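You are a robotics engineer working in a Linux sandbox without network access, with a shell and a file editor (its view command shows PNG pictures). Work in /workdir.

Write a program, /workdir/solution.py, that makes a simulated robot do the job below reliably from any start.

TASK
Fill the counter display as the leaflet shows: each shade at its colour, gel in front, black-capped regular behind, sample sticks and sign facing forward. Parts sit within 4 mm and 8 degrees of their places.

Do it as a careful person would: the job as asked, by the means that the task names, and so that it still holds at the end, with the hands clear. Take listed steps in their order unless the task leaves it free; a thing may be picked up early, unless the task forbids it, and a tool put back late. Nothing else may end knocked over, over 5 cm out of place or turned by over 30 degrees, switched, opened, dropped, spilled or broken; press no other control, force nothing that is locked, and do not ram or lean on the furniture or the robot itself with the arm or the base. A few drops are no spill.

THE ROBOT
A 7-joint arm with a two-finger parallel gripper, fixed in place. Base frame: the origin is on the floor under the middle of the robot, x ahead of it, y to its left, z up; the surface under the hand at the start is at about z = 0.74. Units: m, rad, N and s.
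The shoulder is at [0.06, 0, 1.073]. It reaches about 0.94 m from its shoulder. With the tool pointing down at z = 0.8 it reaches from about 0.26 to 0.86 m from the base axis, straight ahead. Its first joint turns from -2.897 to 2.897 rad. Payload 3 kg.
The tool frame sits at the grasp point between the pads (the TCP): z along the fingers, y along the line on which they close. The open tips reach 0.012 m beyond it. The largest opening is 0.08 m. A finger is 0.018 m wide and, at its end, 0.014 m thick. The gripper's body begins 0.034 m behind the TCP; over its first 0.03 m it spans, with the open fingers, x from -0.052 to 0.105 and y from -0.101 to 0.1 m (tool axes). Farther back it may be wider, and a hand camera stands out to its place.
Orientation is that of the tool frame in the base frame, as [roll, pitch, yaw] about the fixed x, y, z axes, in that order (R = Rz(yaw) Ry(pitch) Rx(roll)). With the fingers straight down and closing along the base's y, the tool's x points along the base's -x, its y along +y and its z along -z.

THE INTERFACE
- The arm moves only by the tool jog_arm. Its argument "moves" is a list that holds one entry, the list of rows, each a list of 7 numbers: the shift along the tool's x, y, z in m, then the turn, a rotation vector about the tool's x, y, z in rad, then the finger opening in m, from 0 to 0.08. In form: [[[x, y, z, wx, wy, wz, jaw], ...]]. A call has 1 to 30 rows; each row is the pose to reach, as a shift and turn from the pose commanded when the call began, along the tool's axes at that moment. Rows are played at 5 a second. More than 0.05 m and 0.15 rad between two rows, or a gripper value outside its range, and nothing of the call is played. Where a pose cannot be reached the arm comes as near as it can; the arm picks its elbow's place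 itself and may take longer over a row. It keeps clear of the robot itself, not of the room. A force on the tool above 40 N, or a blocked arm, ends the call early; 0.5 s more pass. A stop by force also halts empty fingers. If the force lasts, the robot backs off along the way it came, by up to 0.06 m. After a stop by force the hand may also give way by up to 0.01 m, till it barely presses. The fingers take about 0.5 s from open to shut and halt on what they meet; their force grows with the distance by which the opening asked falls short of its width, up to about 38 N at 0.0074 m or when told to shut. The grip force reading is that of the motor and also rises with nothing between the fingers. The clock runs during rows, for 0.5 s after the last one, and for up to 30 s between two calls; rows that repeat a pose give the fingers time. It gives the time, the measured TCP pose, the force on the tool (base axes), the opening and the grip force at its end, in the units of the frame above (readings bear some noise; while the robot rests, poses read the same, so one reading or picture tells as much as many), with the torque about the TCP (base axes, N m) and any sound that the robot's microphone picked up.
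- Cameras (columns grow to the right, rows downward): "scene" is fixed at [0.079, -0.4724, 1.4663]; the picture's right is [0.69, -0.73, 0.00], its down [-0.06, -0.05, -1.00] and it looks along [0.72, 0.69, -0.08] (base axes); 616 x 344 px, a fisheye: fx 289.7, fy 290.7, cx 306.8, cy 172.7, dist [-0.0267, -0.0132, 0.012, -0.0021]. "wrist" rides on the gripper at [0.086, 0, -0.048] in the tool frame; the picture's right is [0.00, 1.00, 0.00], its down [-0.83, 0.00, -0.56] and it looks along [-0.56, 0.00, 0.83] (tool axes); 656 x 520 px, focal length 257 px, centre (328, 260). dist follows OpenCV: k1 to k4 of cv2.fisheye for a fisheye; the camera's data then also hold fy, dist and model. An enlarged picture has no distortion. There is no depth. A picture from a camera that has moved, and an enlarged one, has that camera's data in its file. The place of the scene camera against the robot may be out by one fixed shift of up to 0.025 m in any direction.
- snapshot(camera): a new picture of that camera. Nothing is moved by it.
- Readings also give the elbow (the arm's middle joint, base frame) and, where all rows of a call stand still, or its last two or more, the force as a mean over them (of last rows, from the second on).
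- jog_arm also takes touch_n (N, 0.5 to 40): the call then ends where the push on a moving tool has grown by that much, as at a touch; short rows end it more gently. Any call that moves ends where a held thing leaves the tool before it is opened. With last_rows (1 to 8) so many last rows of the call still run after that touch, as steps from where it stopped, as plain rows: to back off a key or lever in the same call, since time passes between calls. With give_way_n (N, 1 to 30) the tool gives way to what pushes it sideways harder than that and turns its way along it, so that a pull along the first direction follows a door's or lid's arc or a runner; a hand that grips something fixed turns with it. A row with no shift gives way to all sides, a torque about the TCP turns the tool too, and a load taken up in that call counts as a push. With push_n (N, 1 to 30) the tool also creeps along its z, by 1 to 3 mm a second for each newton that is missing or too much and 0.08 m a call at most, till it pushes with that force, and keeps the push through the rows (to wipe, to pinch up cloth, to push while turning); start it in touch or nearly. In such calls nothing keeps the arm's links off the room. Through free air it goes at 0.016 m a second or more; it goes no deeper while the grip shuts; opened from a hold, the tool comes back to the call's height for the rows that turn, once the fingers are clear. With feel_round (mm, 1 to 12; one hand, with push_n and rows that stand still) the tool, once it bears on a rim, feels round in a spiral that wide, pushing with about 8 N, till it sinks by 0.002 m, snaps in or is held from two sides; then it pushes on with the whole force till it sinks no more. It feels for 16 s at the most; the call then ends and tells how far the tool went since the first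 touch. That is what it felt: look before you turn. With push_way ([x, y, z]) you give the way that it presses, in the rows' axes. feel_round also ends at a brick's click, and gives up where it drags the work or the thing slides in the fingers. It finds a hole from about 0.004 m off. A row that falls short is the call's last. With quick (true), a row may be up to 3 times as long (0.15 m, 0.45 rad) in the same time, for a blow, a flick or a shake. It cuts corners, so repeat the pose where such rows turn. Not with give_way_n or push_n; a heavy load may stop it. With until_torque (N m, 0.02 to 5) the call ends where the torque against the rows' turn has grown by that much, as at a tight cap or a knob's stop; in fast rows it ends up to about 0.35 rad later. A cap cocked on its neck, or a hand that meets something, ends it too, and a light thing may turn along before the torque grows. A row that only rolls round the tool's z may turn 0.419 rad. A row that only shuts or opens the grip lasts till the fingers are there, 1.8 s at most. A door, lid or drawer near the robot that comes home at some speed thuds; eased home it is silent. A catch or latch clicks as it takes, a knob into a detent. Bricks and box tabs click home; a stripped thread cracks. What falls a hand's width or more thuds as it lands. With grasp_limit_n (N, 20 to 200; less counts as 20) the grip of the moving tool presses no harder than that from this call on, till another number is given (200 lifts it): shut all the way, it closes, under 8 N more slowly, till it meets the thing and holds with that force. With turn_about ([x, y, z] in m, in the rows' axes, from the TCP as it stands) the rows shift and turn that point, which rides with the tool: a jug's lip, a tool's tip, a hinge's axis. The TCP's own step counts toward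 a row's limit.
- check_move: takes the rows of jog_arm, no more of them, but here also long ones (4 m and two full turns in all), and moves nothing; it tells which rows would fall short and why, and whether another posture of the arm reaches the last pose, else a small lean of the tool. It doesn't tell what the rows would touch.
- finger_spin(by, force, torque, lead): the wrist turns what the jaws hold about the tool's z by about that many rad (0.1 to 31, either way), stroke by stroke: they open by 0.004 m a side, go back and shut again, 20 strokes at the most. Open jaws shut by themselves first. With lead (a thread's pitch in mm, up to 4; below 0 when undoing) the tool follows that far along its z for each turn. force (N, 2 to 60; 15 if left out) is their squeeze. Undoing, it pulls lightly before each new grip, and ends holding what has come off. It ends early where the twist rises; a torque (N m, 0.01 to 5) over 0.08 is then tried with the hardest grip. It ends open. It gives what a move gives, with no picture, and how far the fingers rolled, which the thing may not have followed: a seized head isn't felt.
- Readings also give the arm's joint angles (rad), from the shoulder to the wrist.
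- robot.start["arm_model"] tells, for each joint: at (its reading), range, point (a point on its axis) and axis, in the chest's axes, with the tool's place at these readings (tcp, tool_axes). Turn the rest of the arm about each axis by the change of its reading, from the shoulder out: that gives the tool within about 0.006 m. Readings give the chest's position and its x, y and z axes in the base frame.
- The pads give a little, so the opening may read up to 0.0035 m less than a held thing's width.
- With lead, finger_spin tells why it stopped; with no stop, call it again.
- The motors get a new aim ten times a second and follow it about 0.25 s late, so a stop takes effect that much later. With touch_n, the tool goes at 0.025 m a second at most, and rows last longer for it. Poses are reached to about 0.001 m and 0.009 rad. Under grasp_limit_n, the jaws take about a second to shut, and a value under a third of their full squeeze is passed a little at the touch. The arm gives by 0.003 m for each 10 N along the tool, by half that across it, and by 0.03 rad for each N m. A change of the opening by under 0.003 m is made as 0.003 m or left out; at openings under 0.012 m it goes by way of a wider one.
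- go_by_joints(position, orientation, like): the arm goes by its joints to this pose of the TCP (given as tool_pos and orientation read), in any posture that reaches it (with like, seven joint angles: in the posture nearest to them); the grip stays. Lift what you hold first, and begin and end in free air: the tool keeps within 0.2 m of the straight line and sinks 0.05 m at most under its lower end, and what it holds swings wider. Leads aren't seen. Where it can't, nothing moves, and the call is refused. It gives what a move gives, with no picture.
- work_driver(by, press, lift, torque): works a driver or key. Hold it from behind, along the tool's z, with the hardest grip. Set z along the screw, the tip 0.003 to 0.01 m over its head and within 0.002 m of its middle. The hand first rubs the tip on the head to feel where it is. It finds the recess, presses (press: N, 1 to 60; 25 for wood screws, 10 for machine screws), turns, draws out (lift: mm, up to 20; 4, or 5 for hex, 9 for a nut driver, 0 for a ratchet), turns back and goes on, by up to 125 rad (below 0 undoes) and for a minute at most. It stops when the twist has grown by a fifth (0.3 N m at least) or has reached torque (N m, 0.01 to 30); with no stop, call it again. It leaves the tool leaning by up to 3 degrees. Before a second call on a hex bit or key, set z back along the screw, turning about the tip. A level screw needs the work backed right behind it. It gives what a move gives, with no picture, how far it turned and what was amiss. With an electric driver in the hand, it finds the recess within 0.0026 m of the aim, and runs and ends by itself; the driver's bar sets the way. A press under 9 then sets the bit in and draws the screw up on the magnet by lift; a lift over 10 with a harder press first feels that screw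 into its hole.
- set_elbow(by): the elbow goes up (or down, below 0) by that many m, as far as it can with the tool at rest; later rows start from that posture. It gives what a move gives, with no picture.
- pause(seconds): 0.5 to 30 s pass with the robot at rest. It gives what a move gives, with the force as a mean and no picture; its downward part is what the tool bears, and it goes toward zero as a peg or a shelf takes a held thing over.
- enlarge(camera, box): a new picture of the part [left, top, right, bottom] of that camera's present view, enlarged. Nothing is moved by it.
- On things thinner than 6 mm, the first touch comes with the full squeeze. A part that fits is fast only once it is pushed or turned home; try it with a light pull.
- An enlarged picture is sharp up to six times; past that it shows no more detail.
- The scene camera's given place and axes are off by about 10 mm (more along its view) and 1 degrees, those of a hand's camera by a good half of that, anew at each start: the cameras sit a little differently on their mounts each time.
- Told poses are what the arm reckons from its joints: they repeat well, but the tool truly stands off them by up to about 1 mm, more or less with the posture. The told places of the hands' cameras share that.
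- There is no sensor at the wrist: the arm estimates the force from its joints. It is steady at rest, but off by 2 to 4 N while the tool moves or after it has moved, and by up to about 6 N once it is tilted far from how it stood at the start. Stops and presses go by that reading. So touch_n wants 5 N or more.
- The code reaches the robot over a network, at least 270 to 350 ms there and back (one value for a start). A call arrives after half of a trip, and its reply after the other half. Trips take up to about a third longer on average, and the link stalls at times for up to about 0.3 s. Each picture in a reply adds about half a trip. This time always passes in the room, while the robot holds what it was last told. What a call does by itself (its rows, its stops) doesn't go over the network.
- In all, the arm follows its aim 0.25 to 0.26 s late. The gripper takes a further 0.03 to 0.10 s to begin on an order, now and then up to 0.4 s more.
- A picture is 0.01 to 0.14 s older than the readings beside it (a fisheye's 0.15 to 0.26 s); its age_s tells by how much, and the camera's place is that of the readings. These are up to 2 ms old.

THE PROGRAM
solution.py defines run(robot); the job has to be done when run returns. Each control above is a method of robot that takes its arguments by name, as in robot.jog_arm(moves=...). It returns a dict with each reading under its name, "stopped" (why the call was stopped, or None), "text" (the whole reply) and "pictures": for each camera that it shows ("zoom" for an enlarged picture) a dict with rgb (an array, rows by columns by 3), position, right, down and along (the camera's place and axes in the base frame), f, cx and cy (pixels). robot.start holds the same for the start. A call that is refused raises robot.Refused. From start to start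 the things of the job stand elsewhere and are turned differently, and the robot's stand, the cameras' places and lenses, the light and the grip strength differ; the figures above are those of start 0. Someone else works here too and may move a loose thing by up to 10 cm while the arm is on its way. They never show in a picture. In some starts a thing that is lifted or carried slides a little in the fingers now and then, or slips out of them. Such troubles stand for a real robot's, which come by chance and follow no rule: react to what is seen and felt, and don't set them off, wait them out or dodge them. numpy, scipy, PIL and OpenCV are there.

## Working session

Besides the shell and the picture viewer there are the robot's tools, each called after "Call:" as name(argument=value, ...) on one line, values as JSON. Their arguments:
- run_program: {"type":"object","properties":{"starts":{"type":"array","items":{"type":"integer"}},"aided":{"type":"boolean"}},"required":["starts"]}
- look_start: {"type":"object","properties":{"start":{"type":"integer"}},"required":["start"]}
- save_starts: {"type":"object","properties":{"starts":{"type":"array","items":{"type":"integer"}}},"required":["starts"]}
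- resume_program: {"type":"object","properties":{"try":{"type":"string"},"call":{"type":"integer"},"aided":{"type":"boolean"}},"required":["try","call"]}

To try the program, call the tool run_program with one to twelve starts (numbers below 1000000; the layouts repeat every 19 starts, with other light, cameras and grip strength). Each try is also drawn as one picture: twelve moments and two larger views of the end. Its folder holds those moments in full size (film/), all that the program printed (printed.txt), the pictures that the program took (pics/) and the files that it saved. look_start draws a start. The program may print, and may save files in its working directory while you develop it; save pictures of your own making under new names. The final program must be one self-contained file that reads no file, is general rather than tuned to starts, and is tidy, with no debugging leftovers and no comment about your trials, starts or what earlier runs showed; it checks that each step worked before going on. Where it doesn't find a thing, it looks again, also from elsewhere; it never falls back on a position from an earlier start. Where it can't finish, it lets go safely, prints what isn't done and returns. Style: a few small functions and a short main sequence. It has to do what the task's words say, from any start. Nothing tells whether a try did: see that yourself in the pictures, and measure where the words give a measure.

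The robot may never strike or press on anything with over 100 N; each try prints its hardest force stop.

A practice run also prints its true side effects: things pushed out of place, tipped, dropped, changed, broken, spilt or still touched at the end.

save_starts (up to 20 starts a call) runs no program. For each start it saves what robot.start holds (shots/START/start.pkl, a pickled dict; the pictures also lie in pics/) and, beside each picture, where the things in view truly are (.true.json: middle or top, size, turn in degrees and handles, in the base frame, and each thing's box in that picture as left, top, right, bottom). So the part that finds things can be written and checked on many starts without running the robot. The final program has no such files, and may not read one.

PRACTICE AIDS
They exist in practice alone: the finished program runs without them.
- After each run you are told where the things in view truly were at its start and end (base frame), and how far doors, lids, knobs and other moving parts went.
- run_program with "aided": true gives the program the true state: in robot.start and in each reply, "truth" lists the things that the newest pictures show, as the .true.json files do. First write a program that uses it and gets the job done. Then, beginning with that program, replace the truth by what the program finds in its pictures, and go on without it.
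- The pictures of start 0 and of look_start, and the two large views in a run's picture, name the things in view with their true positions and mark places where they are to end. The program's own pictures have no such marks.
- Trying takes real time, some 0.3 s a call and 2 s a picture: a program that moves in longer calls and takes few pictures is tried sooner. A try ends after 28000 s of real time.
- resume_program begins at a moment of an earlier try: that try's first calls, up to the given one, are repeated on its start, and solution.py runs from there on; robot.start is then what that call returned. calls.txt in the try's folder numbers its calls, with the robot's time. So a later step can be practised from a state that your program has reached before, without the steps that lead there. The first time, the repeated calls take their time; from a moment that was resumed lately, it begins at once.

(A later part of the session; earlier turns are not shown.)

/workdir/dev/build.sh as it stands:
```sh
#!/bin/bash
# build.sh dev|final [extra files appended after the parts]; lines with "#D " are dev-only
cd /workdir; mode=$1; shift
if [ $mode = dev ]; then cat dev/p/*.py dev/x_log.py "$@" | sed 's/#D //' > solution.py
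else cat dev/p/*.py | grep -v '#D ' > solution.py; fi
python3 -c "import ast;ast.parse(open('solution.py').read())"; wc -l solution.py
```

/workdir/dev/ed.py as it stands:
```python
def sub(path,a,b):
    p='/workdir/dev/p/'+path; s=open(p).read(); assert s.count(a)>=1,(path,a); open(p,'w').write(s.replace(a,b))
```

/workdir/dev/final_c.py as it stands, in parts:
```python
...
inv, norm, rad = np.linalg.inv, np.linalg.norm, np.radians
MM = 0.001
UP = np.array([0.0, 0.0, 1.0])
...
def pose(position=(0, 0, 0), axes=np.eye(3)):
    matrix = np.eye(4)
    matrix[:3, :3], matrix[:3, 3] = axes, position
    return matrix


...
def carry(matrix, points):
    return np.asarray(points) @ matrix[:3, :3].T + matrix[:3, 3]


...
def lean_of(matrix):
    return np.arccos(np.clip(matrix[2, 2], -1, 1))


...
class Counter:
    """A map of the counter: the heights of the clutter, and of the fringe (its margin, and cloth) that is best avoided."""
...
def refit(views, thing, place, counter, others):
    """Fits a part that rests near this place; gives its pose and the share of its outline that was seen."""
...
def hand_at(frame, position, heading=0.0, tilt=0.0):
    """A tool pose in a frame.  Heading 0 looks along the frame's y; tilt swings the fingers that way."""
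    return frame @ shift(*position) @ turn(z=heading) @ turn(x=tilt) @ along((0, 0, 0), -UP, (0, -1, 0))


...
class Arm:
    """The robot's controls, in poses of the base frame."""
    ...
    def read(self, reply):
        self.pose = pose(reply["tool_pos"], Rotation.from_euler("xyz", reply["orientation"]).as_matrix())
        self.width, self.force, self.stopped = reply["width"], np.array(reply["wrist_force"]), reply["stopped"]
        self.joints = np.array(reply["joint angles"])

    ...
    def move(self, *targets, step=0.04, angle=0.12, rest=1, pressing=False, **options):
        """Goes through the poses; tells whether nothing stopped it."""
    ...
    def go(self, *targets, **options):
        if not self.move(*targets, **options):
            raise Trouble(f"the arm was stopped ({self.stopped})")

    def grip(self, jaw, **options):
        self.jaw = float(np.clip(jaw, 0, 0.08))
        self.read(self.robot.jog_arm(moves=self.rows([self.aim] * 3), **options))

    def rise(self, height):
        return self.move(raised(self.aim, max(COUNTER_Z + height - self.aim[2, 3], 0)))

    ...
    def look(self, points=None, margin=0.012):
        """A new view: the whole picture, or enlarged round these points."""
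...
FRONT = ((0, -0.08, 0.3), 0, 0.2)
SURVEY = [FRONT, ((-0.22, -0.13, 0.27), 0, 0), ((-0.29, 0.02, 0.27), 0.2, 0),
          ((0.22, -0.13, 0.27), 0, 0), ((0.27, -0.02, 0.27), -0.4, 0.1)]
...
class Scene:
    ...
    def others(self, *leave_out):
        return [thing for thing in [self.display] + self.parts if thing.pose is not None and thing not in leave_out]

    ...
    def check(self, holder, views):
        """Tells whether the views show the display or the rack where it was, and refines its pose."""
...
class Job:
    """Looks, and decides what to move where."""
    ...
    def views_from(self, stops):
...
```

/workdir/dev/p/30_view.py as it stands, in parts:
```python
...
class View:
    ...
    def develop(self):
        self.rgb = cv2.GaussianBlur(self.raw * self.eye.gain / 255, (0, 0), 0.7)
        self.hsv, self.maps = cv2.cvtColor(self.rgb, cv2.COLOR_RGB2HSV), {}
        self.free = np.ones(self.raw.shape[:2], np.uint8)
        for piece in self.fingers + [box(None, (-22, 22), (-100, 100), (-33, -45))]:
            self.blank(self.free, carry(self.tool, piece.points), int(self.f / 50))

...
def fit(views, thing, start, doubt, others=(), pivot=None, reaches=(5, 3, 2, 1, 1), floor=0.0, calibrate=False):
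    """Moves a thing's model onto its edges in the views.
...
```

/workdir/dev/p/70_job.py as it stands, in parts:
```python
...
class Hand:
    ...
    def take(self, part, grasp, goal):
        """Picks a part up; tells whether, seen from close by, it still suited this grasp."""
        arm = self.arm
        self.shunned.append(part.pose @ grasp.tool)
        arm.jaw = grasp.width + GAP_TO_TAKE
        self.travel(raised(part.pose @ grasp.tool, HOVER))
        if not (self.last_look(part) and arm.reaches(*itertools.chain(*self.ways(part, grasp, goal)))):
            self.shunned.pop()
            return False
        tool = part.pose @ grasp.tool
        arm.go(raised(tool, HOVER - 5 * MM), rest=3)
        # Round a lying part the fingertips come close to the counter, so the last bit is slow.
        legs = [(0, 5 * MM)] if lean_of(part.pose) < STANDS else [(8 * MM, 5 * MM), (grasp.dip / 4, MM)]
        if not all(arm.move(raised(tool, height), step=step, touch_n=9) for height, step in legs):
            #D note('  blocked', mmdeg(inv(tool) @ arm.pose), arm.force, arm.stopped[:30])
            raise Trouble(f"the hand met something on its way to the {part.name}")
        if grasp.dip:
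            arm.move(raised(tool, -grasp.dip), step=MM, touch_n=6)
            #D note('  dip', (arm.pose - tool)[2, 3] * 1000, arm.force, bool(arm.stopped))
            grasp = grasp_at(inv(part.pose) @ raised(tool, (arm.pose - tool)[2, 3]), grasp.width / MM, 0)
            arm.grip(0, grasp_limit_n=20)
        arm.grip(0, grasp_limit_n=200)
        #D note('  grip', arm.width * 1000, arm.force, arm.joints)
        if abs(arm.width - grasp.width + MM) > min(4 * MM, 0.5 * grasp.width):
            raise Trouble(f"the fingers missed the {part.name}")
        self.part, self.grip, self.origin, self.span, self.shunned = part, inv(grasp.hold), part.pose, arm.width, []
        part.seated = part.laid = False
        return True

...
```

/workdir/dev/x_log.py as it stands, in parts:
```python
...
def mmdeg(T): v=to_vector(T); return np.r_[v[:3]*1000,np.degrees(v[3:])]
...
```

```bash
cd /workdir; grep -n "sign\|straighten" runs/037_start292/log.txt | cut -c1-150 | tail -n +12; sed -n 20,36p runs/037_start292/log.txt | cut -c1-150; for s in 286 288 296 303 285 287 293; do echo "== $s"; awk '{d=$2-p; k=substr($4,1,1); if(k=="j" && d<1.36) printf "%d:%.1f ", $1, d; p=$2}' runs/036_start$s/calls.txt; echo; done
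cat > solution.py <<'E'
def run(robot):
    print(robot.start["text"][:900])
E
```

```text
30:[41]   seat sign True 0.97 [ 1.1  -3.64  0.44] [ 4.49 -0.06  0.02]
31:[41] straighten
33:[49]   seat sign True 0.84 [ 0.41 -3.19  0.4 ] [ 4.4  -0.24  0.02]
34:[49] straighten
36:[57]   seat sign True 0.97 [0.6  0.54 0.24] [1.02 0.06 0.05]
165:[343]   seat sign True 0.63 [ 0.85 -3.89  0.46] [ 3.46 -0.26 -0.21]
218:[429] straighten
220:[437]   seat sign True 0.98 [-0.31  0.95  0.22] [ 1.61 -0.02  0.01]
222:[444]   seat sign True 0.63 [0.32 0.14 0.63] [ 1.9  -0.01  0.01]
[22]   racked sign 0.85 [  4.59 152.54   8.51  -0.13  -1.55  -0.18]
[22]   look 0.85 [ 0.79  0.69 -0.03  0.    0.   -0.08]
[26]   grip 3.10 [1.2 0.3 1.7] [ 0.56  1.08  0.22  0.89 -0.39  1.19 -1.55]
[29]   held 0.82 [-0.8  -0.47 -1.29 -0.12  0.34 -0.26]
[29]   display 0.98 [-0.32  0.46  0.08]
[31]   try end [-0.42  0.8  -2.02  0.08  0.35 -0.2 ] [0.3 0.4 1.4]
[32]   stage (-5, 12, 4) [-0.62 -0.08  0.67 -0.02  0.35  0.31] [ 0.  -0.5  2.6] None
[33]   stage (3, 12, 4) [-2.69 -0.01  0.75 -0.13  0.69  0.17] [-3.4  2.6  2.3] None
[34]   stage (3, 16, 0.5) [-0.64  0.28  2.58  0.22  0.29 -0.01] [-2.8 -0.3  5.4] None
[35]   stage (0, 17, 0) [ 1.92  0.66  3.08 -0.14 -0.06 -0.18] [ 0.8 -1.4  8.3] None
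[41]   seat sign True 0.97 [ 1.1  -3.64  0.44] [ 4.49 -0.06  0.02]
[41] straighten
[44]   display 0.78 [ 0.54 -0.23  0.11]
[49]   seat sign True 0.84 [ 0.41 -3.19  0.4 ] [ 4.4  -0.24  0.02]
[49] straighten
[52]   display 0.69 [-0.19  0.1  -0.02]
[57]   seat sign True 0.97 [0.6  0.54 0.24] [1.02 0.06 0.05]
== 286
5:1.1 73:1.3 76:1.2 101:1.0 175:1.1 210:1.2 434:1.1 
== 288
5:1.0 45:1.0 124:1.1 160:1.0 174:1.0 226:1.2 312:1.0 374:1.2 
== 296
5:1.0 65:1.3 80:1.1 138:1.3 149:1.0 210:1.2 260:1.0 278:1.0 340:0.9 
== 303
5:1.0 40:1.0 48:1.2 154:1.1 415:1.3 
== 285
5:1.1 45:1.1 156:1.2 223:1.2 335:1.3 376:1.1 
== 287
5:1.1 40:1.1 155:1.1 216:1.3 289:1.3 
== 293
5:1.1 40:1.1 159:1.1 395:1.0 
```

Call:
resume_program(try="036_start303", call=48, aided=true)

```text
start 303: the program ran to its end; ended at 120 s after 0 calls; force stops 1, the hardest at 40 N; side effects: cd stick pink is still touched; picture: runs/038_start303/film.png
truly, at the start (base frame, m): stepped counter display middle [0.541, 0.413, 0.774], turned -45.0 degrees; pink gel tester middle [0.568, 0.176, 0.779], turned -26.0 degrees; pink regular tester middle [0.442, 0.605, 0.79], turned -45.0 degrees; pink sample stick middle [0.803, 0.353, 0.798], turned -45.0 degrees; orange gel tester middle [0.744, 0.068, 0.779], turned -79.0 degrees; orange regular tester middle [0.32, 0.543, 0.79], turned -29.0 degrees; orange sample stick middle [0.48, 0.675, 0.798], turned -45.0 degrees; yellow gel tester middle [0.441, 0.254, 0.779], turned 35.0 degrees; yellow regular tester middle [0.621, 0.098, 0.756], turned 135.0 degrees; yellow sample stick middle [0.833, 0.322, 0.798], turned -45.0 degrees; green gel tester middle [0.396, 0.675, 0.787], turned 172.0 degrees; green regular tester middle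 [0.849, 0.188, 0.754], turned 4.0 degrees; green sample stick middle [0.511, 0.645, 0.798], turned -45.0 degrees; blue gel tester middle [0.396, 0.559, 0.787], turned -62.0 degrees; blue regular tester middle [0.732, 0.315, 0.79], turned -28.0 degrees; blue sample stick middle [0.45, 0.706, 0.798], turned -45.0 degrees
truly, at the end (base frame, m): stepped counter display middle [0.541, 0.413, 0.774], turned -45.0 degrees; pink gel tester middle [0.568, 0.176, 0.779], turned -26.0 degrees; pink regular tester middle [0.442, 0.605, 0.79], turned -45.0 degrees; pink sample stick middle [0.802, 0.353, 0.799], turned -45.0 degrees; orange gel tester middle [0.744, 0.068, 0.779], turned -79.0 degrees; orange regular tester middle [0.32, 0.543, 0.79], turned -29.0 degrees; orange sample stick middle [0.48, 0.675, 0.798], turned -45.0 degrees; yellow gel tester middle [0.441, 0.254, 0.779], turned 35.0 degrees; yellow regular tester middle [0.621, 0.098, 0.756], turned 135.0 degrees; yellow sample stick middle [0.833, 0.322, 0.798], turned -45.0 degrees; green gel tester middle [0.396, 0.675, 0.787], turned 172.0 degrees; green regular tester middle [0.849, 0.188, 0.754], turned 4.0 degrees; blue gel tester middle [0.396, 0.559, 0.787], turned -62.0 degrees; blue regular tester middle [0.732, 0.315, 0.79], turned -28.0 degrees; purple gel tester middle [0.322, 0.402, 0.779], turned -120.0 degrees; purple regular tester middle [0.696, 0.272, 0.79], turned 120.0 degrees
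time_s: 120.2
tool_pos: [0.8019, 0.3526, 0.8382]
orientation: [-3.138, 0.258, -2.353]
wrist_force: [-2.2, 0.1, 0.8]
mean force: [-2.27, -0.62, 2.13]
ft_torque: [-0.09, -0.11, -0.01]
width: 0.0122
gripper_force: 28.0
joint angles: [0.354, 1.077, 0.126, 1.058, -0.024, 0.77, -0.372]
elbow: [0.3541, 0.12, 1.151]
joints allow a turn about the tool's z of: [2.618, -3.491]
chest position: [-0.0, -0.0001, 1.073]
chest axes: [[1.0, 0.0, 0.0], [0.0, 1.0, 0.0], [0.0, 0.0, 1.0]]
stops so far: 1, the hardest at 40 N
stopped in row 1: the force on the tool passed its limit at 40 N (the readings are from after the stop); the commanded pose is now the measured one
```

```bash
cd /workdir; for s in 286 288 296; do echo "== $s"; awk 'NR>=58 && NR<=135{printf "%d:%s%.1f ", $1, substr($4,1,1), $2-p} {p=$2}' runs/036_start$s/calls.txt; echo; done
cat > solution.py <<'E'
def run(robot):
    print(robot.start["text"][-300:])
    for lim in (20,200):
        r=robot.jog_arm(moves=[[[0,0,0,0,0,0,0]]*3],grasp_limit_n=lim)
        print(r['time_s'],r['width'],r['wrist_force'],r['gripper_force'],r['stopped'],r['tool_pos'])
E
```

```text
== 286
58:j4.3 59:e0.4 60:c0.6 61:j1.7 62:j3.0 63:j1.7 64:j6.2 65:j3.4 66:j1.4 67:e0.4 68:j2.4 69:j3.5 70:j1.4 71:j1.5 72:j3.3 73:j1.3 74:j1.4 75:j2.5 76:j1.2 77:j2.1 78:e0.4 79:j2.1 80:j2.6 81:j1.7 82:j1.5 83:j2.8 84:j1.7 85:j1.4 86:j2.7 87:j1.7 88:j2.0 89:e0.4 90:j2.3 91:j2.9 92:j4.3 93:j1.9 94:j1.9 95:e0.4 96:c0.5 97:j3.9 98:g3.8 99:c0.6 100:j5.9 101:j1.0 102:e0.4 103:c0.7 104:j1.6 105:j2.8 106:j1.7 107:j5.9 108:j2.2 109:j1.5 110:e0.3 111:j2.4 112:j2.6 113:j4.6 114:j1.6 115:j1.9 116:e0.3 117:c0.8 118:j4.7 119:e0.4 120:c0.6 121:j1.6 122:j3.1 123:j1.7 124:j5.9 125:j1.6 126:j1.5 127:e0.4 128:j2.3 129:j2.7 130:j4.6 131:j1.4 132:j1.9 133:e0.3 134:c0.8 135:j5.2 
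== 288
58:j2.3 59:j2.7 60:j1.6 61:j1.4 62:j2.8 63:j4.7 64:j1.6 65:j1.8 66:e0.3 67:c0.6 68:j4.3 69:e0.3 70:c0.6 71:j1.6 72:j3.0 73:j1.6 74:j5.8 75:j1.4 76:j1.4 77:e0.3 78:j2.3 79:j2.6 80:j4.5 81:j1.4 82:j1.8 83:e0.3 84:c0.7 85:j5.4 86:e0.5 87:c0.5 88:j1.6 89:j2.9 90:j1.6 91:j5.8 92:j2.2 93:j1.4 94:e0.4 95:j2.2 96:j2.7 97:j4.4 98:j1.6 99:j1.8 100:e0.3 101:c0.7 102:j4.7 103:e0.2 104:c0.6 105:j1.6 106:j2.9 107:j2.0 108:j5.9 109:j3.6 110:j1.4 111:e0.3 112:j2.2 113:j2.6 114:j4.6 115:j1.6 116:j1.8 117:e0.3 118:c0.7 119:j5.2 120:e0.3 121:c0.5 122:j1.6 123:j2.8 124:j1.1 125:j5.9 126:j2.6 127:j1.4 128:e0.3 129:j2.3 130:j2.7 131:j5.0 132:j1.6 133:j1.8 134:e0.3 135:c0.7 
== 296
58:j4.3 59:e0.3 60:c0.6 61:j1.6 62:j3.0 63:j1.6 64:j5.8 65:j1.3 66:j1.5 67:e0.3 68:j2.2 69:j2.8 70:j4.5 71:j1.5 72:j1.8 73:e0.3 74:c0.7 75:j5.4 76:e0.3 77:c0.6 78:j1.6 79:j3.0 80:j1.1 81:j5.8 82:j2.2 83:j1.4 84:e0.3 85:j2.2 86:j2.8 87:j4.7 88:j1.4 89:j1.8 90:e0.2 91:c0.7 92:j4.6 93:e0.3 94:c0.5 95:j1.6 96:j3.0 97:j1.6 98:j5.9 99:j3.6 100:j1.5 101:e0.2 102:j2.4 103:j2.6 104:j4.6 105:j1.8 106:j1.8 107:e0.3 108:c0.6 109:j5.3 110:e0.3 111:c0.5 112:j1.6 113:j3.0 114:j1.6 115:j5.8 116:j2.6 117:j1.4 118:e0.3 119:j2.2 120:j2.6 121:j4.6 122:j1.6 123:j1.8 124:e0.3 125:c0.6 126:j4.3 127:e0.3 128:c0.5 129:j1.6 130:j3.0 131:j1.6 132:j5.8 133:j1.4 134:e0.3 135:j2.2 
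```

Call:
resume_program(try="036_start303", call=47, aided=true)

```text
start 303: the program ran to its end; ended at 123 s after 2 calls; force stops 0; side effects: cd stick pink is still touched; picture: runs/039_start303/film.png
truly, at the start (base frame, m): stepped counter display middle [0.541, 0.413, 0.774], turned -45.0 degrees; pink gel tester middle [0.568, 0.176, 0.779], turned -26.0 degrees; pink regular tester middle [0.442, 0.605, 0.79], turned -45.0 degrees; pink sample stick middle [0.803, 0.353, 0.798], turned -45.0 degrees; orange gel tester middle [0.744, 0.068, 0.779], turned -79.0 degrees; orange regular tester middle [0.32, 0.543, 0.79], turned -29.0 degrees; orange sample stick middle [0.48, 0.675, 0.798], turned -45.0 degrees; yellow gel tester middle [0.441, 0.254, 0.779], turned 35.0 degrees; yellow regular tester middle [0.621, 0.098, 0.756], turned 135.0 degrees; yellow sample stick middle [0.833, 0.322, 0.798], turned -45.0 degrees; green gel tester middle [0.396, 0.675, 0.787], turned 172.0 degrees; green regular tester middle [0.849, 0.188, 0.754], turned 4.0 degrees; green sample stick middle [0.511, 0.645, 0.798], turned -45.0 degrees; blue gel tester middle [0.396, 0.559, 0.787], turned -62.0 degrees; blue regular tester middle [0.732, 0.315, 0.79], turned -28.0 degrees; blue sample stick middle [0.45, 0.706, 0.798], turned -45.0 degrees
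truly, at the end (base frame, m): stepped counter display middle [0.541, 0.413, 0.774], turned -45.0 degrees; pink gel tester middle [0.568, 0.176, 0.779], turned -26.0 degrees; pink regular tester middle [0.442, 0.605, 0.79], turned -45.0 degrees; pink sample stick middle [0.802, 0.353, 0.798], turned -45.0 degrees; orange gel tester middle [0.744, 0.068, 0.779], turned -79.0 degrees; orange regular tester middle [0.32, 0.543, 0.79], turned -29.0 degrees; orange sample stick middle [0.48, 0.675, 0.798], turned -45.0 degrees; yellow gel tester middle [0.441, 0.254, 0.779], turned 35.0 degrees; yellow regular tester middle [0.621, 0.098, 0.756], turned 135.0 degrees; yellow sample stick middle [0.833, 0.322, 0.798], turned -45.0 degrees; green gel tester middle [0.396, 0.675, 0.787], turned 172.0 degrees; green regular tester middle [0.849, 0.188, 0.754], turned 4.0 degrees; blue gel tester middle [0.396, 0.559, 0.787], turned -62.0 degrees; blue regular tester middle [0.732, 0.315, 0.79], turned -28.0 degrees; purple gel tester middle [0.322, 0.402, 0.779], turned -120.0 degrees; purple regular tester middle [0.696, 0.272, 0.79], turned 120.0 degrees
3, -0.03]
width: 0.024
gripper_force: 0.1
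joint angles: [0.354, 1.077, 0.124, 1.059, -0.024, 0.768, -0.372]
elbow: [0.3539, 0.1201, 1.151]
joints allow a turn about the tool's z of: [2.618, -3.491]
chest position: [-0.0, -0.0001, 1.073]
chest axes: [[1.0, 0.0, 0.0], [0.0, 1.0, 0.0], [0.0, 0.0, 1.0]]
121.0 0.0122 [-1.8, -0.3, 0.6] 16.7 None [0.8018, 0.3526, 0.8378]
122.5 0.0122 [-1.6, -0.4, 0.7] 28.1 None [0.8018, 0.3526, 0.8378]
```

```bash
cd /workdir; cat > solution.py <<'E'
import numpy as np
def run(robot):
    for box in ([400,215,470,270],[200,215,270,270],[280,215,350,270]):
        r=robot.enlarge(camera="wrist",box=box)
        T={t['name']:t for t in r['truth']}
        print(len(T),[ (n,t) for n,t in T.items() if 'sign' in n or 'header' in n or 'display' in n])
E
```

```text
(no output)
```

Call:
resume_program(try="036_start292", call=428, aided=true)

```text
start 292: the program ran to its end; ended at 971 s after 3 calls; force stops 0; side effects: none; picture: runs/040_start292/film.png
truly, at the start (base frame, m): stepped counter display middle [0.541, 0.413, 0.774], turned -45.0 degrees; pink gel tester middle [0.686, 0.269, 0.787], turned -45.0 degrees; pink regular tester middle [0.442, 0.605, 0.79], turned -45.0 degrees; pink sample stick middle [0.803, 0.353, 0.798], turned -45.0 degrees; orange gel tester middle [0.673, 0.061, 0.755], turned 37.0 degrees; orange regular tester middle [0.333, 0.53, 0.79], turned 17.0 degrees; orange sample stick middle [0.48, 0.675, 0.798], turned -45.0 degrees; yellow gel tester middle [0.292, 0.402, 0.779], turned -101.0 degrees; yellow regular tester middle [0.737, 0.1, 0.782], turned 21.0 degrees; yellow sample stick middle [0.833, 0.322, 0.798], turned -45.0 degrees; green gel tester middle [0.397, 0.649, 0.787], turned -79.0 degrees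; green regular tester middle [0.776, 0.27, 0.79], turned -62.0 degrees; green sample stick middle [0.511, 0.645, 0.798], turned -45.0 degrees; blue gel tester middle [0.396, 0.559, 0.787], turned -62.0 degrees; blue regular tester middle [0.732, 0.315, 0.79], turned -28.0 degrees; blue sample stick middle [0.45, 0.706, 0.798], turned -45.0 degrees
truly, at the end (base frame, m): stepped counter display middle [0.541, 0.413, 0.774], turned -45.0 degrees; pink gel tester middle [0.424, 0.452, 0.797], turned -104.0 degrees; pink regular tester middle [0.458, 0.486, 0.818], turned 14.0 degrees; pink sample stick middle [0.487, 0.515, 0.834], turned -45.0 degrees; orange gel tester middle [0.454, 0.421, 0.797], turned 33.0 degrees; orange regular tester middle [0.488, 0.454, 0.818], turned -57.0 degrees; orange sample stick middle [0.518, 0.484, 0.834], turned -45.0 degrees; yellow gel tester middle [0.485, 0.39, 0.797], turned 153.0 degrees; yellow regular tester middle [0.52, 0.424, 0.818], turned -54.0 degrees; yellow sample stick middle [0.549, 0.453, 0.834], turned -45.0 degrees; green gel tester middle [0.516, 0.359, 0.797], turned -154.0 degrees; green regular tester middle [0.551, 0.392, 0.818], turned 12.0 degrees; green sample stick middle [0.58, 0.422, 0.834], turned -45.0 degrees; blue gel tester middle [0.548, 0.327, 0.797], turned 14.0 degrees; blue regular tester middle [0.581, 0.361, 0.818], turned -44.0 degrees; blue sample stick middle [0.611, 0.391, 0.834], turned -45.0 degrees
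16 [('stepped counter display', {'name': 'stepped counter display', 'centre': [0.541, 0.413, 0.774], 'size': [0.316, 0.159, 0.052], 'yaw': -45.0, 'tilt': 0, 'foot_top_z': [0.748, 0.8]})]
16 [('stepped counter display', {'name': 'stepped counter display', 'centre': [0.541, 0.413, 0.774], 'size': [0.316, 0.159, 0.052], 'yaw': -45.0, 'tilt': 0, 'foot_top_z': [0.748, 0.8]})]
16 [('stepped counter display', {'name': 'stepped counter display', 'centre': [0.541, 0.413, 0.774], 'size': [0.316, 0.159, 0.052], 'yaw': -45.0, 'tilt': 0, 'foot_top_z': [0.748, 0.8]})]
```

```bash
cd /workdir; cat > dev/x_signtruth.py <<'E'

def run(robot):
    arm=Arm(robot); F=arm.pose@inv(hand_at(np.eye(4),*FRONT))
    arm.move(hand_at(F,(0,0.07,0.27),0,0.6),rest=2)
    r=robot.snapshot(camera="wrist"); T={t['name']:t for t in r['truth']}
    d=[t for n,t in T.items() if 'display' in n]
    print(len(T),list(T))
    for n,t in T.items():
        if 'tester' not in n and 'stick' not in n: print(t)
E
cat dev/final_c.py dev/x_signtruth.py > solution.py
```

```text
(no output)
```

Call:
resume_program(try="036_start292", call=428, aided=true)

```text
start 292: the program ran to its end; ended at 972 s after 2 calls; force stops 0; side effects: none; picture: runs/041_start292/film.png
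truly, at the start (base frame, m): stepped counter display middle [0.541, 0.413, 0.774], turned -45.0 degrees; pink gel tester middle [0.686, 0.269, 0.787], turned -45.0 degrees; pink regular tester middle [0.442, 0.605, 0.79], turned -45.0 degrees; pink sample stick middle [0.803, 0.353, 0.798], turned -45.0 degrees; orange gel tester middle [0.673, 0.061, 0.755], turned 37.0 degrees; orange regular tester middle [0.333, 0.53, 0.79], turned 17.0 degrees; orange sample stick middle [0.48, 0.675, 0.798], turned -45.0 degrees; yellow gel tester middle [0.292, 0.402, 0.779], turned -101.0 degrees; yellow regular tester middle [0.737, 0.1, 0.782], turned 21.0 degrees; yellow sample stick middle [0.833, 0.322, 0.798], turned -45.0 degrees; green gel tester middle [0.397, 0.649, 0.787], turned -79.0 degrees; green regular tester middle [0.776, 0.27, 0.79], turned -62.0 degrees; green sample stick middle [0.511, 0.645, 0.798], turned -45.0 degrees; blue gel tester middle [0.396, 0.559, 0.787], turned -62.0 degrees; blue regular tester middle [0.732, 0.315, 0.79], turned -28.0 degrees; blue sample stick middle [0.45, 0.706, 0.798], turned -45.0 degrees
truly, at the end (base frame, m): stepped counter display middle [0.541, 0.413, 0.774], turned -45.0 degrees; pink gel tester middle [0.424, 0.452, 0.797], turned -104.0 degrees; pink regular tester middle [0.458, 0.486, 0.818], turned 14.0 degrees; pink sample stick middle [0.487, 0.515, 0.834], turned -45.0 degrees; orange gel tester middle [0.454, 0.421, 0.797], turned 33.0 degrees; orange regular tester middle [0.488, 0.454, 0.818], turned -57.0 degrees; orange sample stick middle [0.518, 0.484, 0.834], turned -45.0 degrees; yellow gel tester middle [0.485, 0.39, 0.797], turned 153.0 degrees; yellow regular tester middle [0.52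, 0.424, 0.818], turned -54.0 degrees; yellow sample stick middle [0.549, 0.453, 0.834], turned -45.0 degrees; green gel tester middle [0.516, 0.359, 0.797], turned -154.0 degrees; green regular tester middle [0.551, 0.392, 0.818], turned 12.0 degrees; green sample stick middle [0.58, 0.422, 0.834], turned -45.0 degrees; blue gel tester middle [0.548, 0.327, 0.797], turned 14.0 degrees; blue regular tester middle [0.581, 0.361, 0.818], turned -44.0 degrees; blue sample stick middle [0.611, 0.391, 0.834], turned -45.0 degrees
16 ['stepped counter display', 'pink gel tester', 'pink regular tester', 'pink sample stick', 'orange gel tester', 'orange regular tester', 'orange sample stick', 'yellow gel tester', 'yellow regular tester', 'yellow sample stick', 'green gel tester', 'green regular tester', 'green sample stick', 'blue gel tester', 'blue regular tester', 'blue sample stick']
{'name': 'stepped counter display', 'centre': [0.541, 0.413, 0.774], 'size': [0.316, 0.159, 0.052], 'yaw': -45.0, 'tilt': 0, 'foot_top_z': [0.748, 0.8]}
```

```bash
cd /workdir; cat > dev/x_signtruth.py <<'E'

def _run(robot):
    job=Job(robot); sc,arm,hand=job.scene,job.arm,job.hand
    F=arm.pose@inv(hand_at(np.eye(4),*FRONT))
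    sc.display.pose=F
    views=job.views_from([((0,0,0.27),1.4,0),((0,0,0.27),-1.4,0),((0,-0.08,0.25),0,0.5)]+SURVEY[:2])
    for v in views: v.develop()
    for p in sc.parts: p.pose=sc.seat(p)
    sc.display.pose,share=fit(views,sc.display,F,(10,10,6,0.1,0.1,2),sc.parts,reaches=(10,8,6,4,3,2,1,1),calibrate=True)
    print(share,mmdeg(sc.display.pose),mmdeg(arm.eye.error))
    sc.counter=Counter(sc.display.pose,views)
    seat=sc.seat(sc.sign)
    for side in (-1,1):
        arm.go(hand_at(sc.display.pose,(0,-0.05,0.3),side*np.pi/2),seat@hand_at(np.eye(4),(side*0.075,0,0.19),side*np.pi/2),rest=3)
        v=arm.look(carry(seat,[(side*0.12,0,z) for z in (0,0.14)]),0.012); sc.check(sc.display,[v]); st=sc.seat(sc.sign)
        pl,sh=refit([v],sc.sign,st,sc.counter,sc.others(sc.sign))
        print(side,sh,mmdeg(inv(st)@pl),(carry(inv(st)@pl,sc.sign.middle)-sc.sign.middle)*1000)
        arm.rise(0.3)
E
dev/build.sh dev dev/x_signtruth.py; grep -n "class View" -A40 dev/p/30_view.py | head -70
```

```text
1514 solution.py
17:class View:
18-    """One picture of the hand camera, with its geometry and maps of the paints in it."""
19-
20-    def __init__(self, eye, picture, width):
21-        self.eye, self.raw, self.told = eye, picture["rgb"], told_pose(picture)
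22-        self.f, self.centre = picture["f"], np.array([picture["cx"], picture["cy"]]) - 0.5
23-        self.tool, self.fingers = self.told @ inv(eye.on_tool), finger_shape(width)
24-        self.size = np.array(self.raw.shape[1::-1])
25-        self.develop()
26-
27-    def develop(self):
28-        self.rgb = cv2.GaussianBlur(self.raw * self.eye.gain / 255, (0, 0), 0.7)
29-        self.hsv, self.maps = cv2.cvtColor(self.rgb, cv2.COLOR_RGB2HSV), {}
30-        self.free = np.ones(self.raw.shape[:2], np.uint8)
31-        for piece in self.fingers + [box(None, (-22, 22), (-100, 100), (-33, -45))]:
32-            self.blank(self.free, carry(self.tool, piece.points), int(self.f / 50))
33-
34-    def blank(self, image, points, border, fill=True):
35-        outline = cv2.convexHull(self.pixels(points).astype(np.int32))
36-        if fill:
37-            cv2.fillConvexPoly(image, outline, 0)
38-        return cv2.polylines(image, [outline], True, 0, border)
39-
40-    def origin(self):
41-        return (self.told @ self.eye.error)[:3, 3]
42-
43-    def pixels(self, points, error=None):
44-        local = carry(inv(self.told @ (self.eye.error if error is None else error)), points)
45-        return np.clip(local[..., :2] / np.maximum(local[..., 2:], 1e-3) * self.f + self.centre, -3e4, 3e4)
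46-
47-    def at(self, image, pixels):
48-        """The image's values at these pixels; 0 outside of it."""
49-        index = np.rint(pixels).astype(int)
50-        inside = np.all((index >= 0) & (index < self.size), axis=-1)
51-        index[~inside] = 0
52-        return image[index[..., 1], index[..., 0]] * inside
53-
54-    def paint(self, name):
55-        """How much each pixel looks like this paint, from 0 to 1."""
56-        if name not in self.maps:
57-            hue, saturation, value = cv2.split(self.hsv)
```

Call:
resume_program(try="036_start292", call=428, aided=true)

```text
start 292: the program ran to its end; ended at 1012 s after 18 calls; force stops 0; side effects: none; picture: runs/042_start292/film.png
truly, at the start (base frame, m): stepped counter display middle [0.541, 0.413, 0.774], turned -45.0 degrees; pink gel tester middle [0.686, 0.269, 0.787], turned -45.0 degrees; pink regular tester middle [0.442, 0.605, 0.79], turned -45.0 degrees; pink sample stick middle [0.803, 0.353, 0.798], turned -45.0 degrees; orange gel tester middle [0.673, 0.061, 0.755], turned 37.0 degrees; orange regular tester middle [0.333, 0.53, 0.79], turned 17.0 degrees; orange sample stick middle [0.48, 0.675, 0.798], turned -45.0 degrees; yellow gel tester middle [0.292, 0.402, 0.779], turned -101.0 degrees; yellow regular tester middle [0.737, 0.1, 0.782], turned 21.0 degrees; yellow sample stick middle [0.833, 0.322, 0.798], turned -45.0 degrees; green gel tester middle [0.397, 0.649, 0.787], turned -79.0 degrees; green regular tester middle [0.776, 0.27, 0.79], turned -62.0 degrees; green sample stick middle [0.511, 0.645, 0.798], turned -45.0 degrees; blue gel tester middle [0.396, 0.559, 0.787], turned -62.0 degrees; blue regular tester middle [0.732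, 0.315, 0.79], turned -28.0 degrees; blue sample stick middle [0.45, 0.706, 0.798], turned -45.0 degrees
truly, at the end (base frame, m): stepped counter display middle [0.541, 0.413, 0.774], turned -45.0 degrees; pink gel tester middle [0.424, 0.452, 0.797], turned -104.0 degrees; pink regular tester middle [0.458, 0.486, 0.818], turned 14.0 degrees; pink sample stick middle [0.487, 0.515, 0.834], turned -45.0 degrees; orange gel tester middle [0.454, 0.421, 0.797], turned 33.0 degrees; orange regular tester middle [0.488, 0.454, 0.818], turned -57.0 degrees; orange sample stick middle [0.518, 0.484, 0.834], turned -45.0 degrees; yellow gel tester middle [0.485, 0.39, 0.797], turned 153.0 degrees; yellow regular tester middle [0.52, 0.424, 0.818], turned -54.0 degrees; yellow sample stick middle [0.549, 0.453, 0.834], turned -45.0 degrees; green gel tester middle [0.516, 0.359, 0.797], turned -154.0 degrees; green regular tester middle [0.551, 0.392, 0.818], turned 12.0 degrees; green sample stick middle [0.58, 0.422, 0.834], turned -45.0 degrees; blue gel tester middle [0.548, 0.327, 0.797], turned 14.0 degrees; blue regular tester middle [0.581, 0.361, 0.818], turned -44.0 degrees; blue sample stick middle [0.611, 0.391, 0.834], turned -45.0 degrees
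0.8437225636523266 [540.32 412.9  741.31  -0.29   0.22 -44.9 ] [ 5.36 -0.44 -2.5  -0.21 -0.41  0.2 ]
-1 0.6610169491525424 [ 0.02  0.77  0.04  0.65  0.24 -0.02] [ 0.31 -0.02  0.03]
1 0.711864406779661 [ 1.18 -0.18 -0.26  0.46 -0.5  -0.02] [ 0.56 -0.74 -0.26]
```

```bash
cd /workdir; ls runs/042_start292/pics | tail -6; python - <<'E'
import glob,numpy as np
from PIL import Image
fs=sorted(glob.glob('/workdir/runs/042_start292/pics/*zoom.png'))[-2:]
gs=sorted(glob.glob('/workdir/runs/036_start292/pics/*zoom.png'),key=lambda p:int(p.split('/')[-1].split('_')[0]))
print(fs,gs[-6:])
ims=[np.array(Image.open(f).convert('RGB').resize((656,520))) for f in fs+[gs[-3],gs[-1]]]
Image.fromarray(np.vstack([np.hstack(ims[:2]),np.hstack(ims[2:])])).save('/workdir/dev/m.png')
E
```

```text
492_wrist.json
492_wrist.png
494_zoom.json
494_zoom.png
498_zoom.json
498_zoom.png
['/workdir/runs/042_start292/pics/494_zoom.png', '/workdir/runs/042_start292/pics/498_zoom.png'] ['/workdir/runs/036_start292/pics/442_zoom.png', '/workdir/runs/036_start292/pics/448_zoom.png', '/workdir/runs/036_start292/pics/451_zoom.png', '/workdir/runs/036_start292/pics/456_zoom.png', '/workdir/runs/036_start292/pics/467_zoom.png', '/workdir/runs/036_start292/pics/472_zoom.png']
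```

View /workdir/dev/m.png

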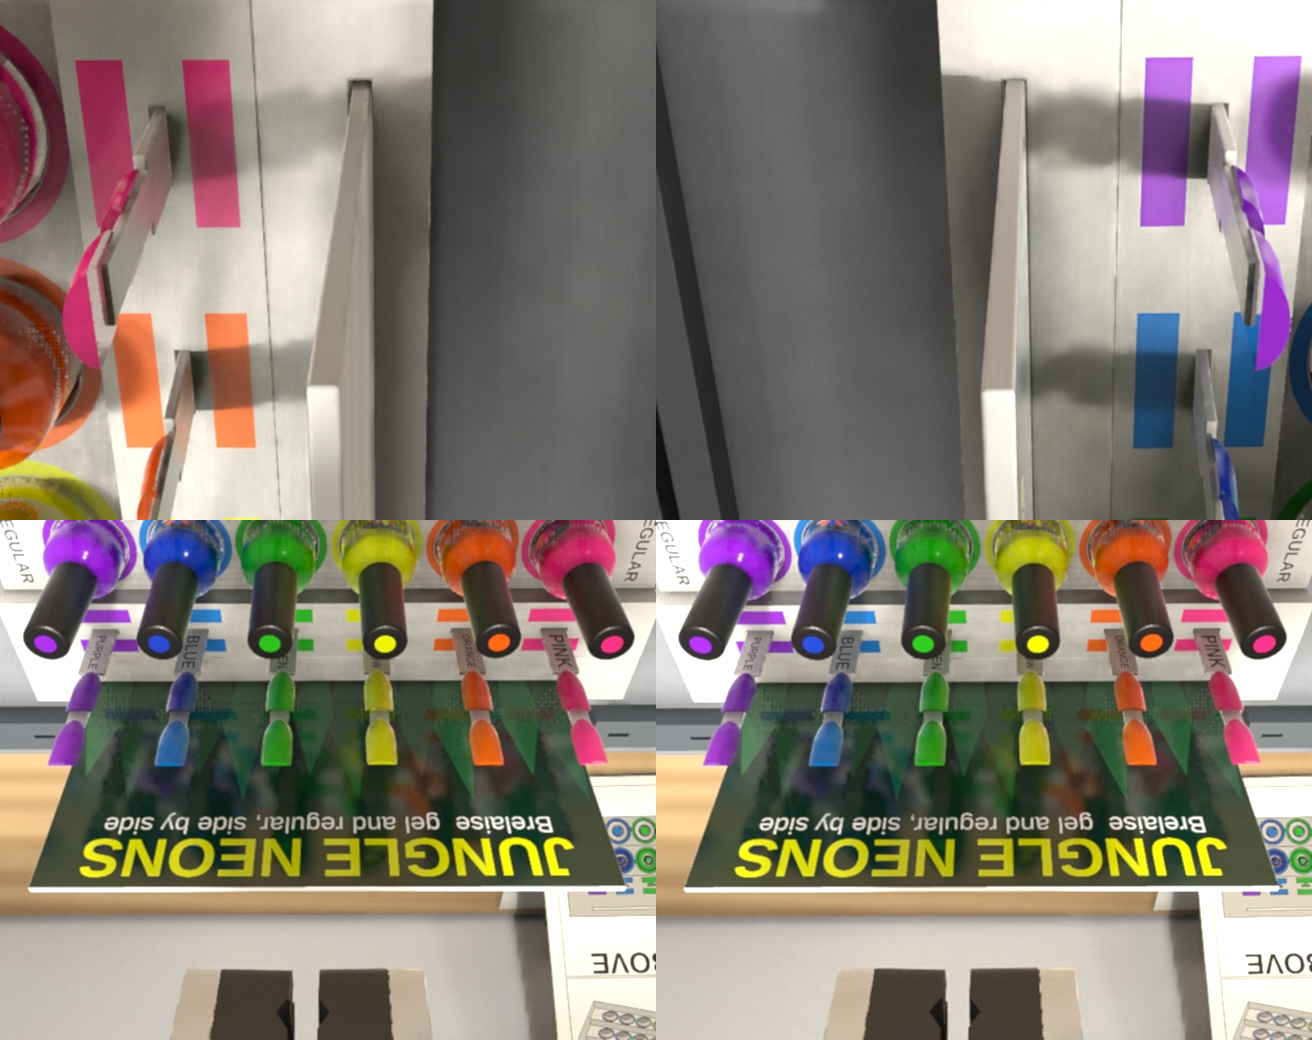

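```bash
cd /workdir; cat runs/02[4-9]_*/log.txt runs/03*_*/log.txt 2>/dev/null | grep "seat sign True" | python -c "
import sys,re,numpy as np
R=[]
for l in sys.stdin:
    v=[float(x) for x in re.findall(r'-?\d+\.?\d*',l.split('True')[1])]
    R.append((v[0],v[2],v[4],v[2]-70*np.sin(np.radians(v[4]))))
R=np.array(R); print(len(R))
print('mid',np.sort(np.round(R[:,1],1)))
print('top',np.sort(np.round(R[:,3],1)))
print('lean',np.sort(np.round(R[:,2],1)))
print(R[(abs(R[:,1])>1.5)].round(2))
"; grep -n "seat sign" runs/037_start288/log.txt; grep -n "def lean_of" -A4 dev/p/*.py; grep -n "def leaning" -A6 dev/p/*.py; grep -n "askew" dev/p/*.py
```

```text
93
mid [-4.2 -3.9 -3.6 -3.2 -3.2 -2.6 -0.5 -0.4 -0.4 -0.2 -0.2 -0.1 -0.1 -0.1
  0.   0.  -0.   0.   0.1  0.1  0.1  0.1  0.1  0.2  0.3  0.3  0.4  0.4
  0.4  0.4  0.5  0.5  0.6  0.6  0.8  0.8  0.9  0.9  1.   1.   1.   1.2
  1.2  1.2  1.7  1.8  1.8  1.9  2.1  2.6  2.8  2.8  2.8  2.8  2.9  2.9
  2.9  2.9  2.9  2.9  2.9  2.9  2.9  3.   3.   3.   3.   3.   3.   3.1
  3.1  3.1  3.1  3.1  3.1  3.1  3.1  3.2  3.2  3.2  3.2  3.2  3.3  3.3
  3.3  3.4  3.4  3.4  3.4  3.5  3.5  3.8  4.3]
top [-9.1 -8.6 -8.4 -8.1 -7.7 -7.2 -2.2 -1.8 -1.2 -1.  -0.8 -0.8 -0.7 -0.6
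 -0.5 -0.4 -0.4 -0.3 -0.3 -0.2 -0.2 -0.2 -0.1 -0.1 -0.1 -0.   0.2  0.2
  0.2  0.3  0.3  0.3  0.3  0.3  0.3  0.3  0.4  0.4  0.4  0.4  0.4  0.4
  0.5  0.9  3.8  4.   4.3  4.3  4.5  4.9  6.5  6.6  6.8  7.3  7.3  7.3
  7.3  7.3  7.3  7.3  7.3  7.3  7.3  7.3  7.3  7.3  7.3  7.3  7.3  7.3
  7.3  7.3  7.3  7.4  7.4  7.4  7.4  7.4  7.4  7.4  7.4  7.4  7.4  7.4
  7.5  7.6  7.6  7.6  7.7  7.7  7.7  7.7  7.8]
lean [-3.7 -3.7 -3.7 -3.7 -3.7 -3.6 -3.6 -3.6 -3.6 -3.6 -3.6 -3.6 -3.6 -3.6
 -3.6 -3.6 -3.6 -3.6 -3.6 -3.6 -3.6 -3.6 -3.5 -3.5 -3.5 -3.5 -3.5 -3.4
 -3.4 -3.4 -3.4 -3.4 -3.4 -3.4 -3.4 -3.4 -3.4 -3.4 -3.2 -3.2 -2.9 -2.6
 -2.6 -2.4 -2.2 -1.8 -1.8 -1.6 -0.8 -0.4 -0.3 -0.3 -0.3 -0.3 -0.3 -0.3
 -0.3 -0.2 -0.2 -0.2 -0.2 -0.2 -0.2 -0.1 -0.1  0.2  0.3  0.3  0.5  0.5
  0.5  0.6  0.6  0.7  0.8  0.8  0.8  0.8  0.9  0.9  0.9  1.   1.3  1.3
  1.6  1.9  2.   3.4  3.5  3.7  3.8  4.4  4.5]
[[ 0.72 -4.24  3.44 -8.44]
 [ 0.99  4.28 -2.56  7.41]
 [ 0.78  3.   -3.67  7.48]
 [ 0.82  3.12 -3.44  7.32]
 [ 0.79  2.87 -3.61  7.28]
 [ 0.82  2.76 -3.73  7.31]
 [ 0.83  3.01 -3.55  7.34]
 [ 0.8   2.94 -3.63  7.37]
 [ 0.81  2.75 -3.74  7.32]
 [ 0.84  2.86 -3.62  7.28]
 [ 0.83  2.82 -3.72  7.36]
 [ 0.83  3.07 -3.48  7.32]
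 [ 0.81  3.18 -3.43  7.37]
 [ 0.73  3.04 -3.61  7.45]
 [ 0.83  2.99 -3.62  7.41]
 [ 0.78  2.88 -3.61  7.29]
 [ 0.82  3.02 -3.61  7.43]
 [ 0.84  3.11 -3.46  7.33]
 [ 0.77  3.   -3.61  7.41]
 [ 0.81  2.89 -3.68  7.38]
 [ 0.84  2.88 -3.63  7.31]
 [ 0.98 -3.19  3.7  -7.71]
 [ 0.85  1.81 -1.62  3.79]
 [ 0.83  1.72 -1.84  3.97]
 [ 0.84  2.14 -1.77  4.3 ]
 [ 0.83  1.88 -2.17  4.53]
 [ 0.77  1.8  -2.56  4.93]
 [ 0.77  2.65 -3.22  6.58]
 [ 0.79  2.94 -2.93  6.52]
 [ 0.74  2.85 -3.64  7.29]
 [ 0.82  3.1  -3.45  7.31]
 [ 0.8   3.38 -3.18  7.26]
 [ 0.8   3.1  -3.46  7.32]
 [ 0.8   3.13 -3.46  7.35]
 [ 0.72  3.09 -3.41  7.25]
 [ 0.81  3.15 -3.37  7.26]
 [ 0.78  2.91 -3.6   7.31]
 [ 0.83  3.2  -3.38  7.33]
 [ 0.76  2.89 -3.65  7.35]
 [ 0.8   3.07 -3.45  7.28]
 [ 0.87  3.46 -3.48  7.71]
 [ 0.87  3.29 -3.6   7.69]
 [ 0.9   3.22 -3.44  7.42]
 [ 0.87  3.51 -3.45  7.72]
 [ 0.82  3.41 -3.45  7.62]
 [ 0.86  3.16 -3.62  7.58]
 [ 0.9   3.28 -3.6   7.68]
 [ 0.92  3.44 -3.57  7.8 ]
 [ 0.9   3.44 -3.44  7.64]
 [ 0.68  3.26 -0.83  4.27]
 [ 0.97 -3.64  4.49 -9.12]
 [ 0.84 -3.19  4.4  -8.56]
 [ 0.63 -3.89  3.46 -8.11]
 [ 0.97  3.84 -2.43  6.81]
 [ 0.87 -2.65  3.76 -7.24]]
19:[41]   seat sign True 0.98 [-0.01  1.2   0.07] [ 0.62 -0.05  0.02]
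190:[415]   seat sign True 0.68 [0.19 3.26 0.34] [-0.83 -0.06 -0.16]
dev/p/10_geom.py:74:def lean_of(matrix):
dev/p/10_geom.py-75-    return np.arccos(np.clip(matrix[2, 2], -1, 1))
dev/p/10_geom.py-76-
dev/p/10_geom.py:65:def leaning(matrix, angle, height):
dev/p/10_geom.py-66-    """The pose turned, about a point this high on it, till it leans to the front by this angle."""
dev/p/10_geom.py-67-    return along(carry(matrix, UP * height), UP, matrix[:3, 0]) @ turn(x=angle) @ shift(z=-height)
dev/p/10_geom.py-68-
dev/p/10_geom.py-69-
dev/p/10_geom.py-70-def alike(a, b, distance=0.02, angle=0.16):
dev/p/10_geom.py-71-    return norm(a[:3, 3] - b[:3, 3]) < distance and np.sum(a[:3, :3] * b[:3, :3]) > 1 + 2 * np.cos(angle)
dev/p/20_shapes.py:111:        self.tried = self.seated = self.askew = False  # whether it was brought to its hole, is home there, and leans
dev/p/70_job.py:76:        part.askew = part.seated and part is self.sign and lean_of(place) > rad(1.9)
dev/p/70_job.py:485:                if part.askew:
dev/p/70_job.py:506:            if part.kind == kind or part.askew:
dev/p/70_job.py:509:        left = [part for part in parts if part.askew or not part.seated]
```

```bash
cd /workdir; python - <<'E'
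exec(open('/workdir/dev/ed.py').read())
sub('70_job.py','''        part.askew = part.seated and part is self.sign and lean_of(place) > rad(1.9)
''','''        top = carry(inv(seat) @ place, UP * part.length)
        part.askew = part.seated and part is self.sign and abs(top[1]) > 3.3 * MM
''')
sub('70_job.py','''            arm.grip(0, grasp_limit_n=20)
        arm.grip(0, grasp_limit_n=200)
''','''        arm.grip(0, grasp_limit_n=20)  # the fingers meet the part slowly, and only then squeeze
        arm.grip(0, grasp_limit_n=200)
''')
E
for s in 299 303 286; do echo == $s; awk '{d=$2-p; p=$2; l[NR]=sprintf("%d:%s%.1f",$1,substr($4,1,1),d); if($4=="snapshot" && NR>25 && NR-last>25){for(i=NR-14;i<=NR;i++) printf "%s ", l[i]; print " t="$2}; if($4=="snapshot") last=NR}' runs/036_start$s/calls.txt; done; awk 'NR>=165 && NR<=215{printf "%d:%s%.1f ", $1, substr($4,1,1), $2-p} {p=$2}' runs/036_start286/calls.txt
```

```text
== 299
281:j1.4 282:j1.8 283:c0.4 284:j4.3 285:e0.2 286:c0.7 287:j3.0 288:e0.3 289:c0.5 290:j1.7 291:j2.6 292:j2.2 293:j5.6 294:j1.6 295:s0.3  t=624.1
481:j2.8 482:j1.6 483:j5.8 484:j2.8 485:j1.5 486:e0.3 487:j1.8 488:j2.6 489:j3.5 490:j1.4 491:j1.8 492:e0.3 493:j5.0 494:j1.8 495:s0.3  t=1062.1
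== 303
280:j2.6 281:j2.7 282:j2.0 283:j5.9 284:j1.5 285:j5.8 286:j1.7 287:j1.4 288:j2.8 289:j1.7 290:j1.8 291:j2.0 292:j5.9 293:j1.9 294:s0.3  t=663.1
479:j1.7 480:j3.0 481:j1.7 482:j5.6 483:j1.4 484:e0.4 485:j1.9 486:j2.7 487:j3.7 488:j1.6 489:j1.8 490:e0.4 491:j5.1 492:j1.9 493:s0.3  t=1104.0
== 286
277:c0.8 278:j5.9 279:j1.4 280:e0.4 281:c0.6 282:j1.7 283:j3.0 284:j1.7 285:j2.2 286:j1.5 287:j1.7 288:j1.4 289:j4.8 290:j1.8 291:s0.4  t=645.2
431:j2.9 432:j1.7 433:j5.9 434:j1.1 435:j1.4 436:e0.3 437:j2.0 438:j2.8 439:j3.4 440:j1.5 441:j1.8 442:e0.4 443:j5.1 444:j1.9 445:s0.4  t=998.0
165:j1.8 166:e0.4 167:c0.8 168:j5.7 169:e0.3 170:c0.7 171:j1.7 172:j3.0 173:j1.6 174:j5.9 175:j1.1 176:j1.4 177:e0.4 178:j1.9 179:j2.7 180:j3.4 181:j2.1 182:j1.9 183:e0.3 184:c2.8 185:j5.9 186:j4.5 187:e0.3 188:c0.7 189:j1.7 190:j2.8 191:j1.7 192:j6.2 193:j2.8 194:j1.4 195:e0.4 196:j1.9 197:j2.8 198:j3.5 199:j1.7 200:j1.8 201:e0.3 202:c3.0 203:j4.1 204:e0.4 205:c0.6 206:j1.6 207:j2.9 208:j1.7 209:j5.9 210:j1.2 211:j1.5 212:e0.3 213:j2.0 214:j2.6 215:j3.6 
```

```bash
cd /workdir; cat > solution.py <<'E'
def run(robot):
    print(robot.start["text"][:200], robot.start["text"][-260:])
    robot.snapshot(camera="wrist")
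E
```

```text
(no output)
```

Call:
resume_program(try="036_start286", call=276, aided=true)

```text
start 286: the program ran to its end; ended at 617 s after 1 calls; force stops 1, the hardest at 40 N; side effects: none; picture: runs/043_start286/film.png
truly, at the start (base frame, m): stepped counter display middle [0.611, 0.343, 0.774], turned -45.0 degrees; pink gel tester middle [0.665, 0.119, 0.779], turned 77.0 degrees; pink regular tester middle [0.513, 0.534, 0.79], turned -45.0 degrees; pink sample stick middle [0.873, 0.282, 0.798], turned -45.0 degrees; orange gel tester middle [0.769, 0.116, 0.787], turned 130.0 degrees; orange regular tester middle [0.422, 0.532, 0.79], turned -11.0 degrees; orange sample stick middle [0.551, 0.605, 0.798], turned -45.0 degrees; yellow gel tester middle [0.353, 0.318, 0.779], turned -139.0 degrees; yellow regular tester middle [0.718, -0.008, 0.782], turned 66.0 degrees; yellow sample stick middle [0.904, 0.252, 0.798], turned -45.0 degrees; green gel tester middle [0.468, 0.578, 0.787], turned -79.0 degrees; green regular tester middle [0.864, 0.189, 0.79], turned 121.0 degrees; green sample stick middle [0.581, 0.574, 0.798], turned -45.0 degrees; blue gel tester middle [0.429, 0.432, 0.787], turned -151.0 degrees; blue regular tester middle [0.803, 0.244, 0.79], turned -28.0 degrees; blue sample stick middle [0.52, 0.635, 0.798], turned -45.0 degrees
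truly, at the end (base frame, m): stepped counter display middle [0.611, 0.343, 0.774], turned -45.0 degrees; pink gel tester middle [0.665, 0.119, 0.779], turned 77.0 degrees; pink regular tester middle [0.528, 0.415, 0.818], turned 15.0 degrees; pink sample stick middle [0.558, 0.444, 0.834], turned -45.0 degrees; orange gel tester middle [0.769, 0.116, 0.787], turned 130.0 degrees; orange regular tester middle [0.56, 0.383, 0.818], turned -147.0 degrees; orange sample stick middle [0.589, 0.413, 0.834], turned -45.0 degrees; yellow gel tester middle [0.353, 0.318, 0.779], turned -139.0 degrees; yellow regular tester middle [0.59, 0.353, 0.818], turned 35.0 degrees; yellow sample stick middle [0.619, 0.381, 0.834], turned -45.0 degrees; green gel tester middle [0.468, 0.578, 0.787], turned -79.0 degrees; green regular tester middle [0.622, 0.321, 0.818], turned -163.0 degrees; green sample stick middle [0.651, 0.351, 0.834], turned -45.0 degrees; blue gel tester middle [0.429, 0.432, 0.787], turned -151.0 degrees; blue regular tester middle [0.653, 0.29, 0.818], turned -43.0 degrees; blue sample stick middle [0.682, 0.319, 0.834], turned -45.0 degrees
2.97 times; it has an f, cx and cy of its own 2.97 times; it has an f, cx and cy of its own
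```

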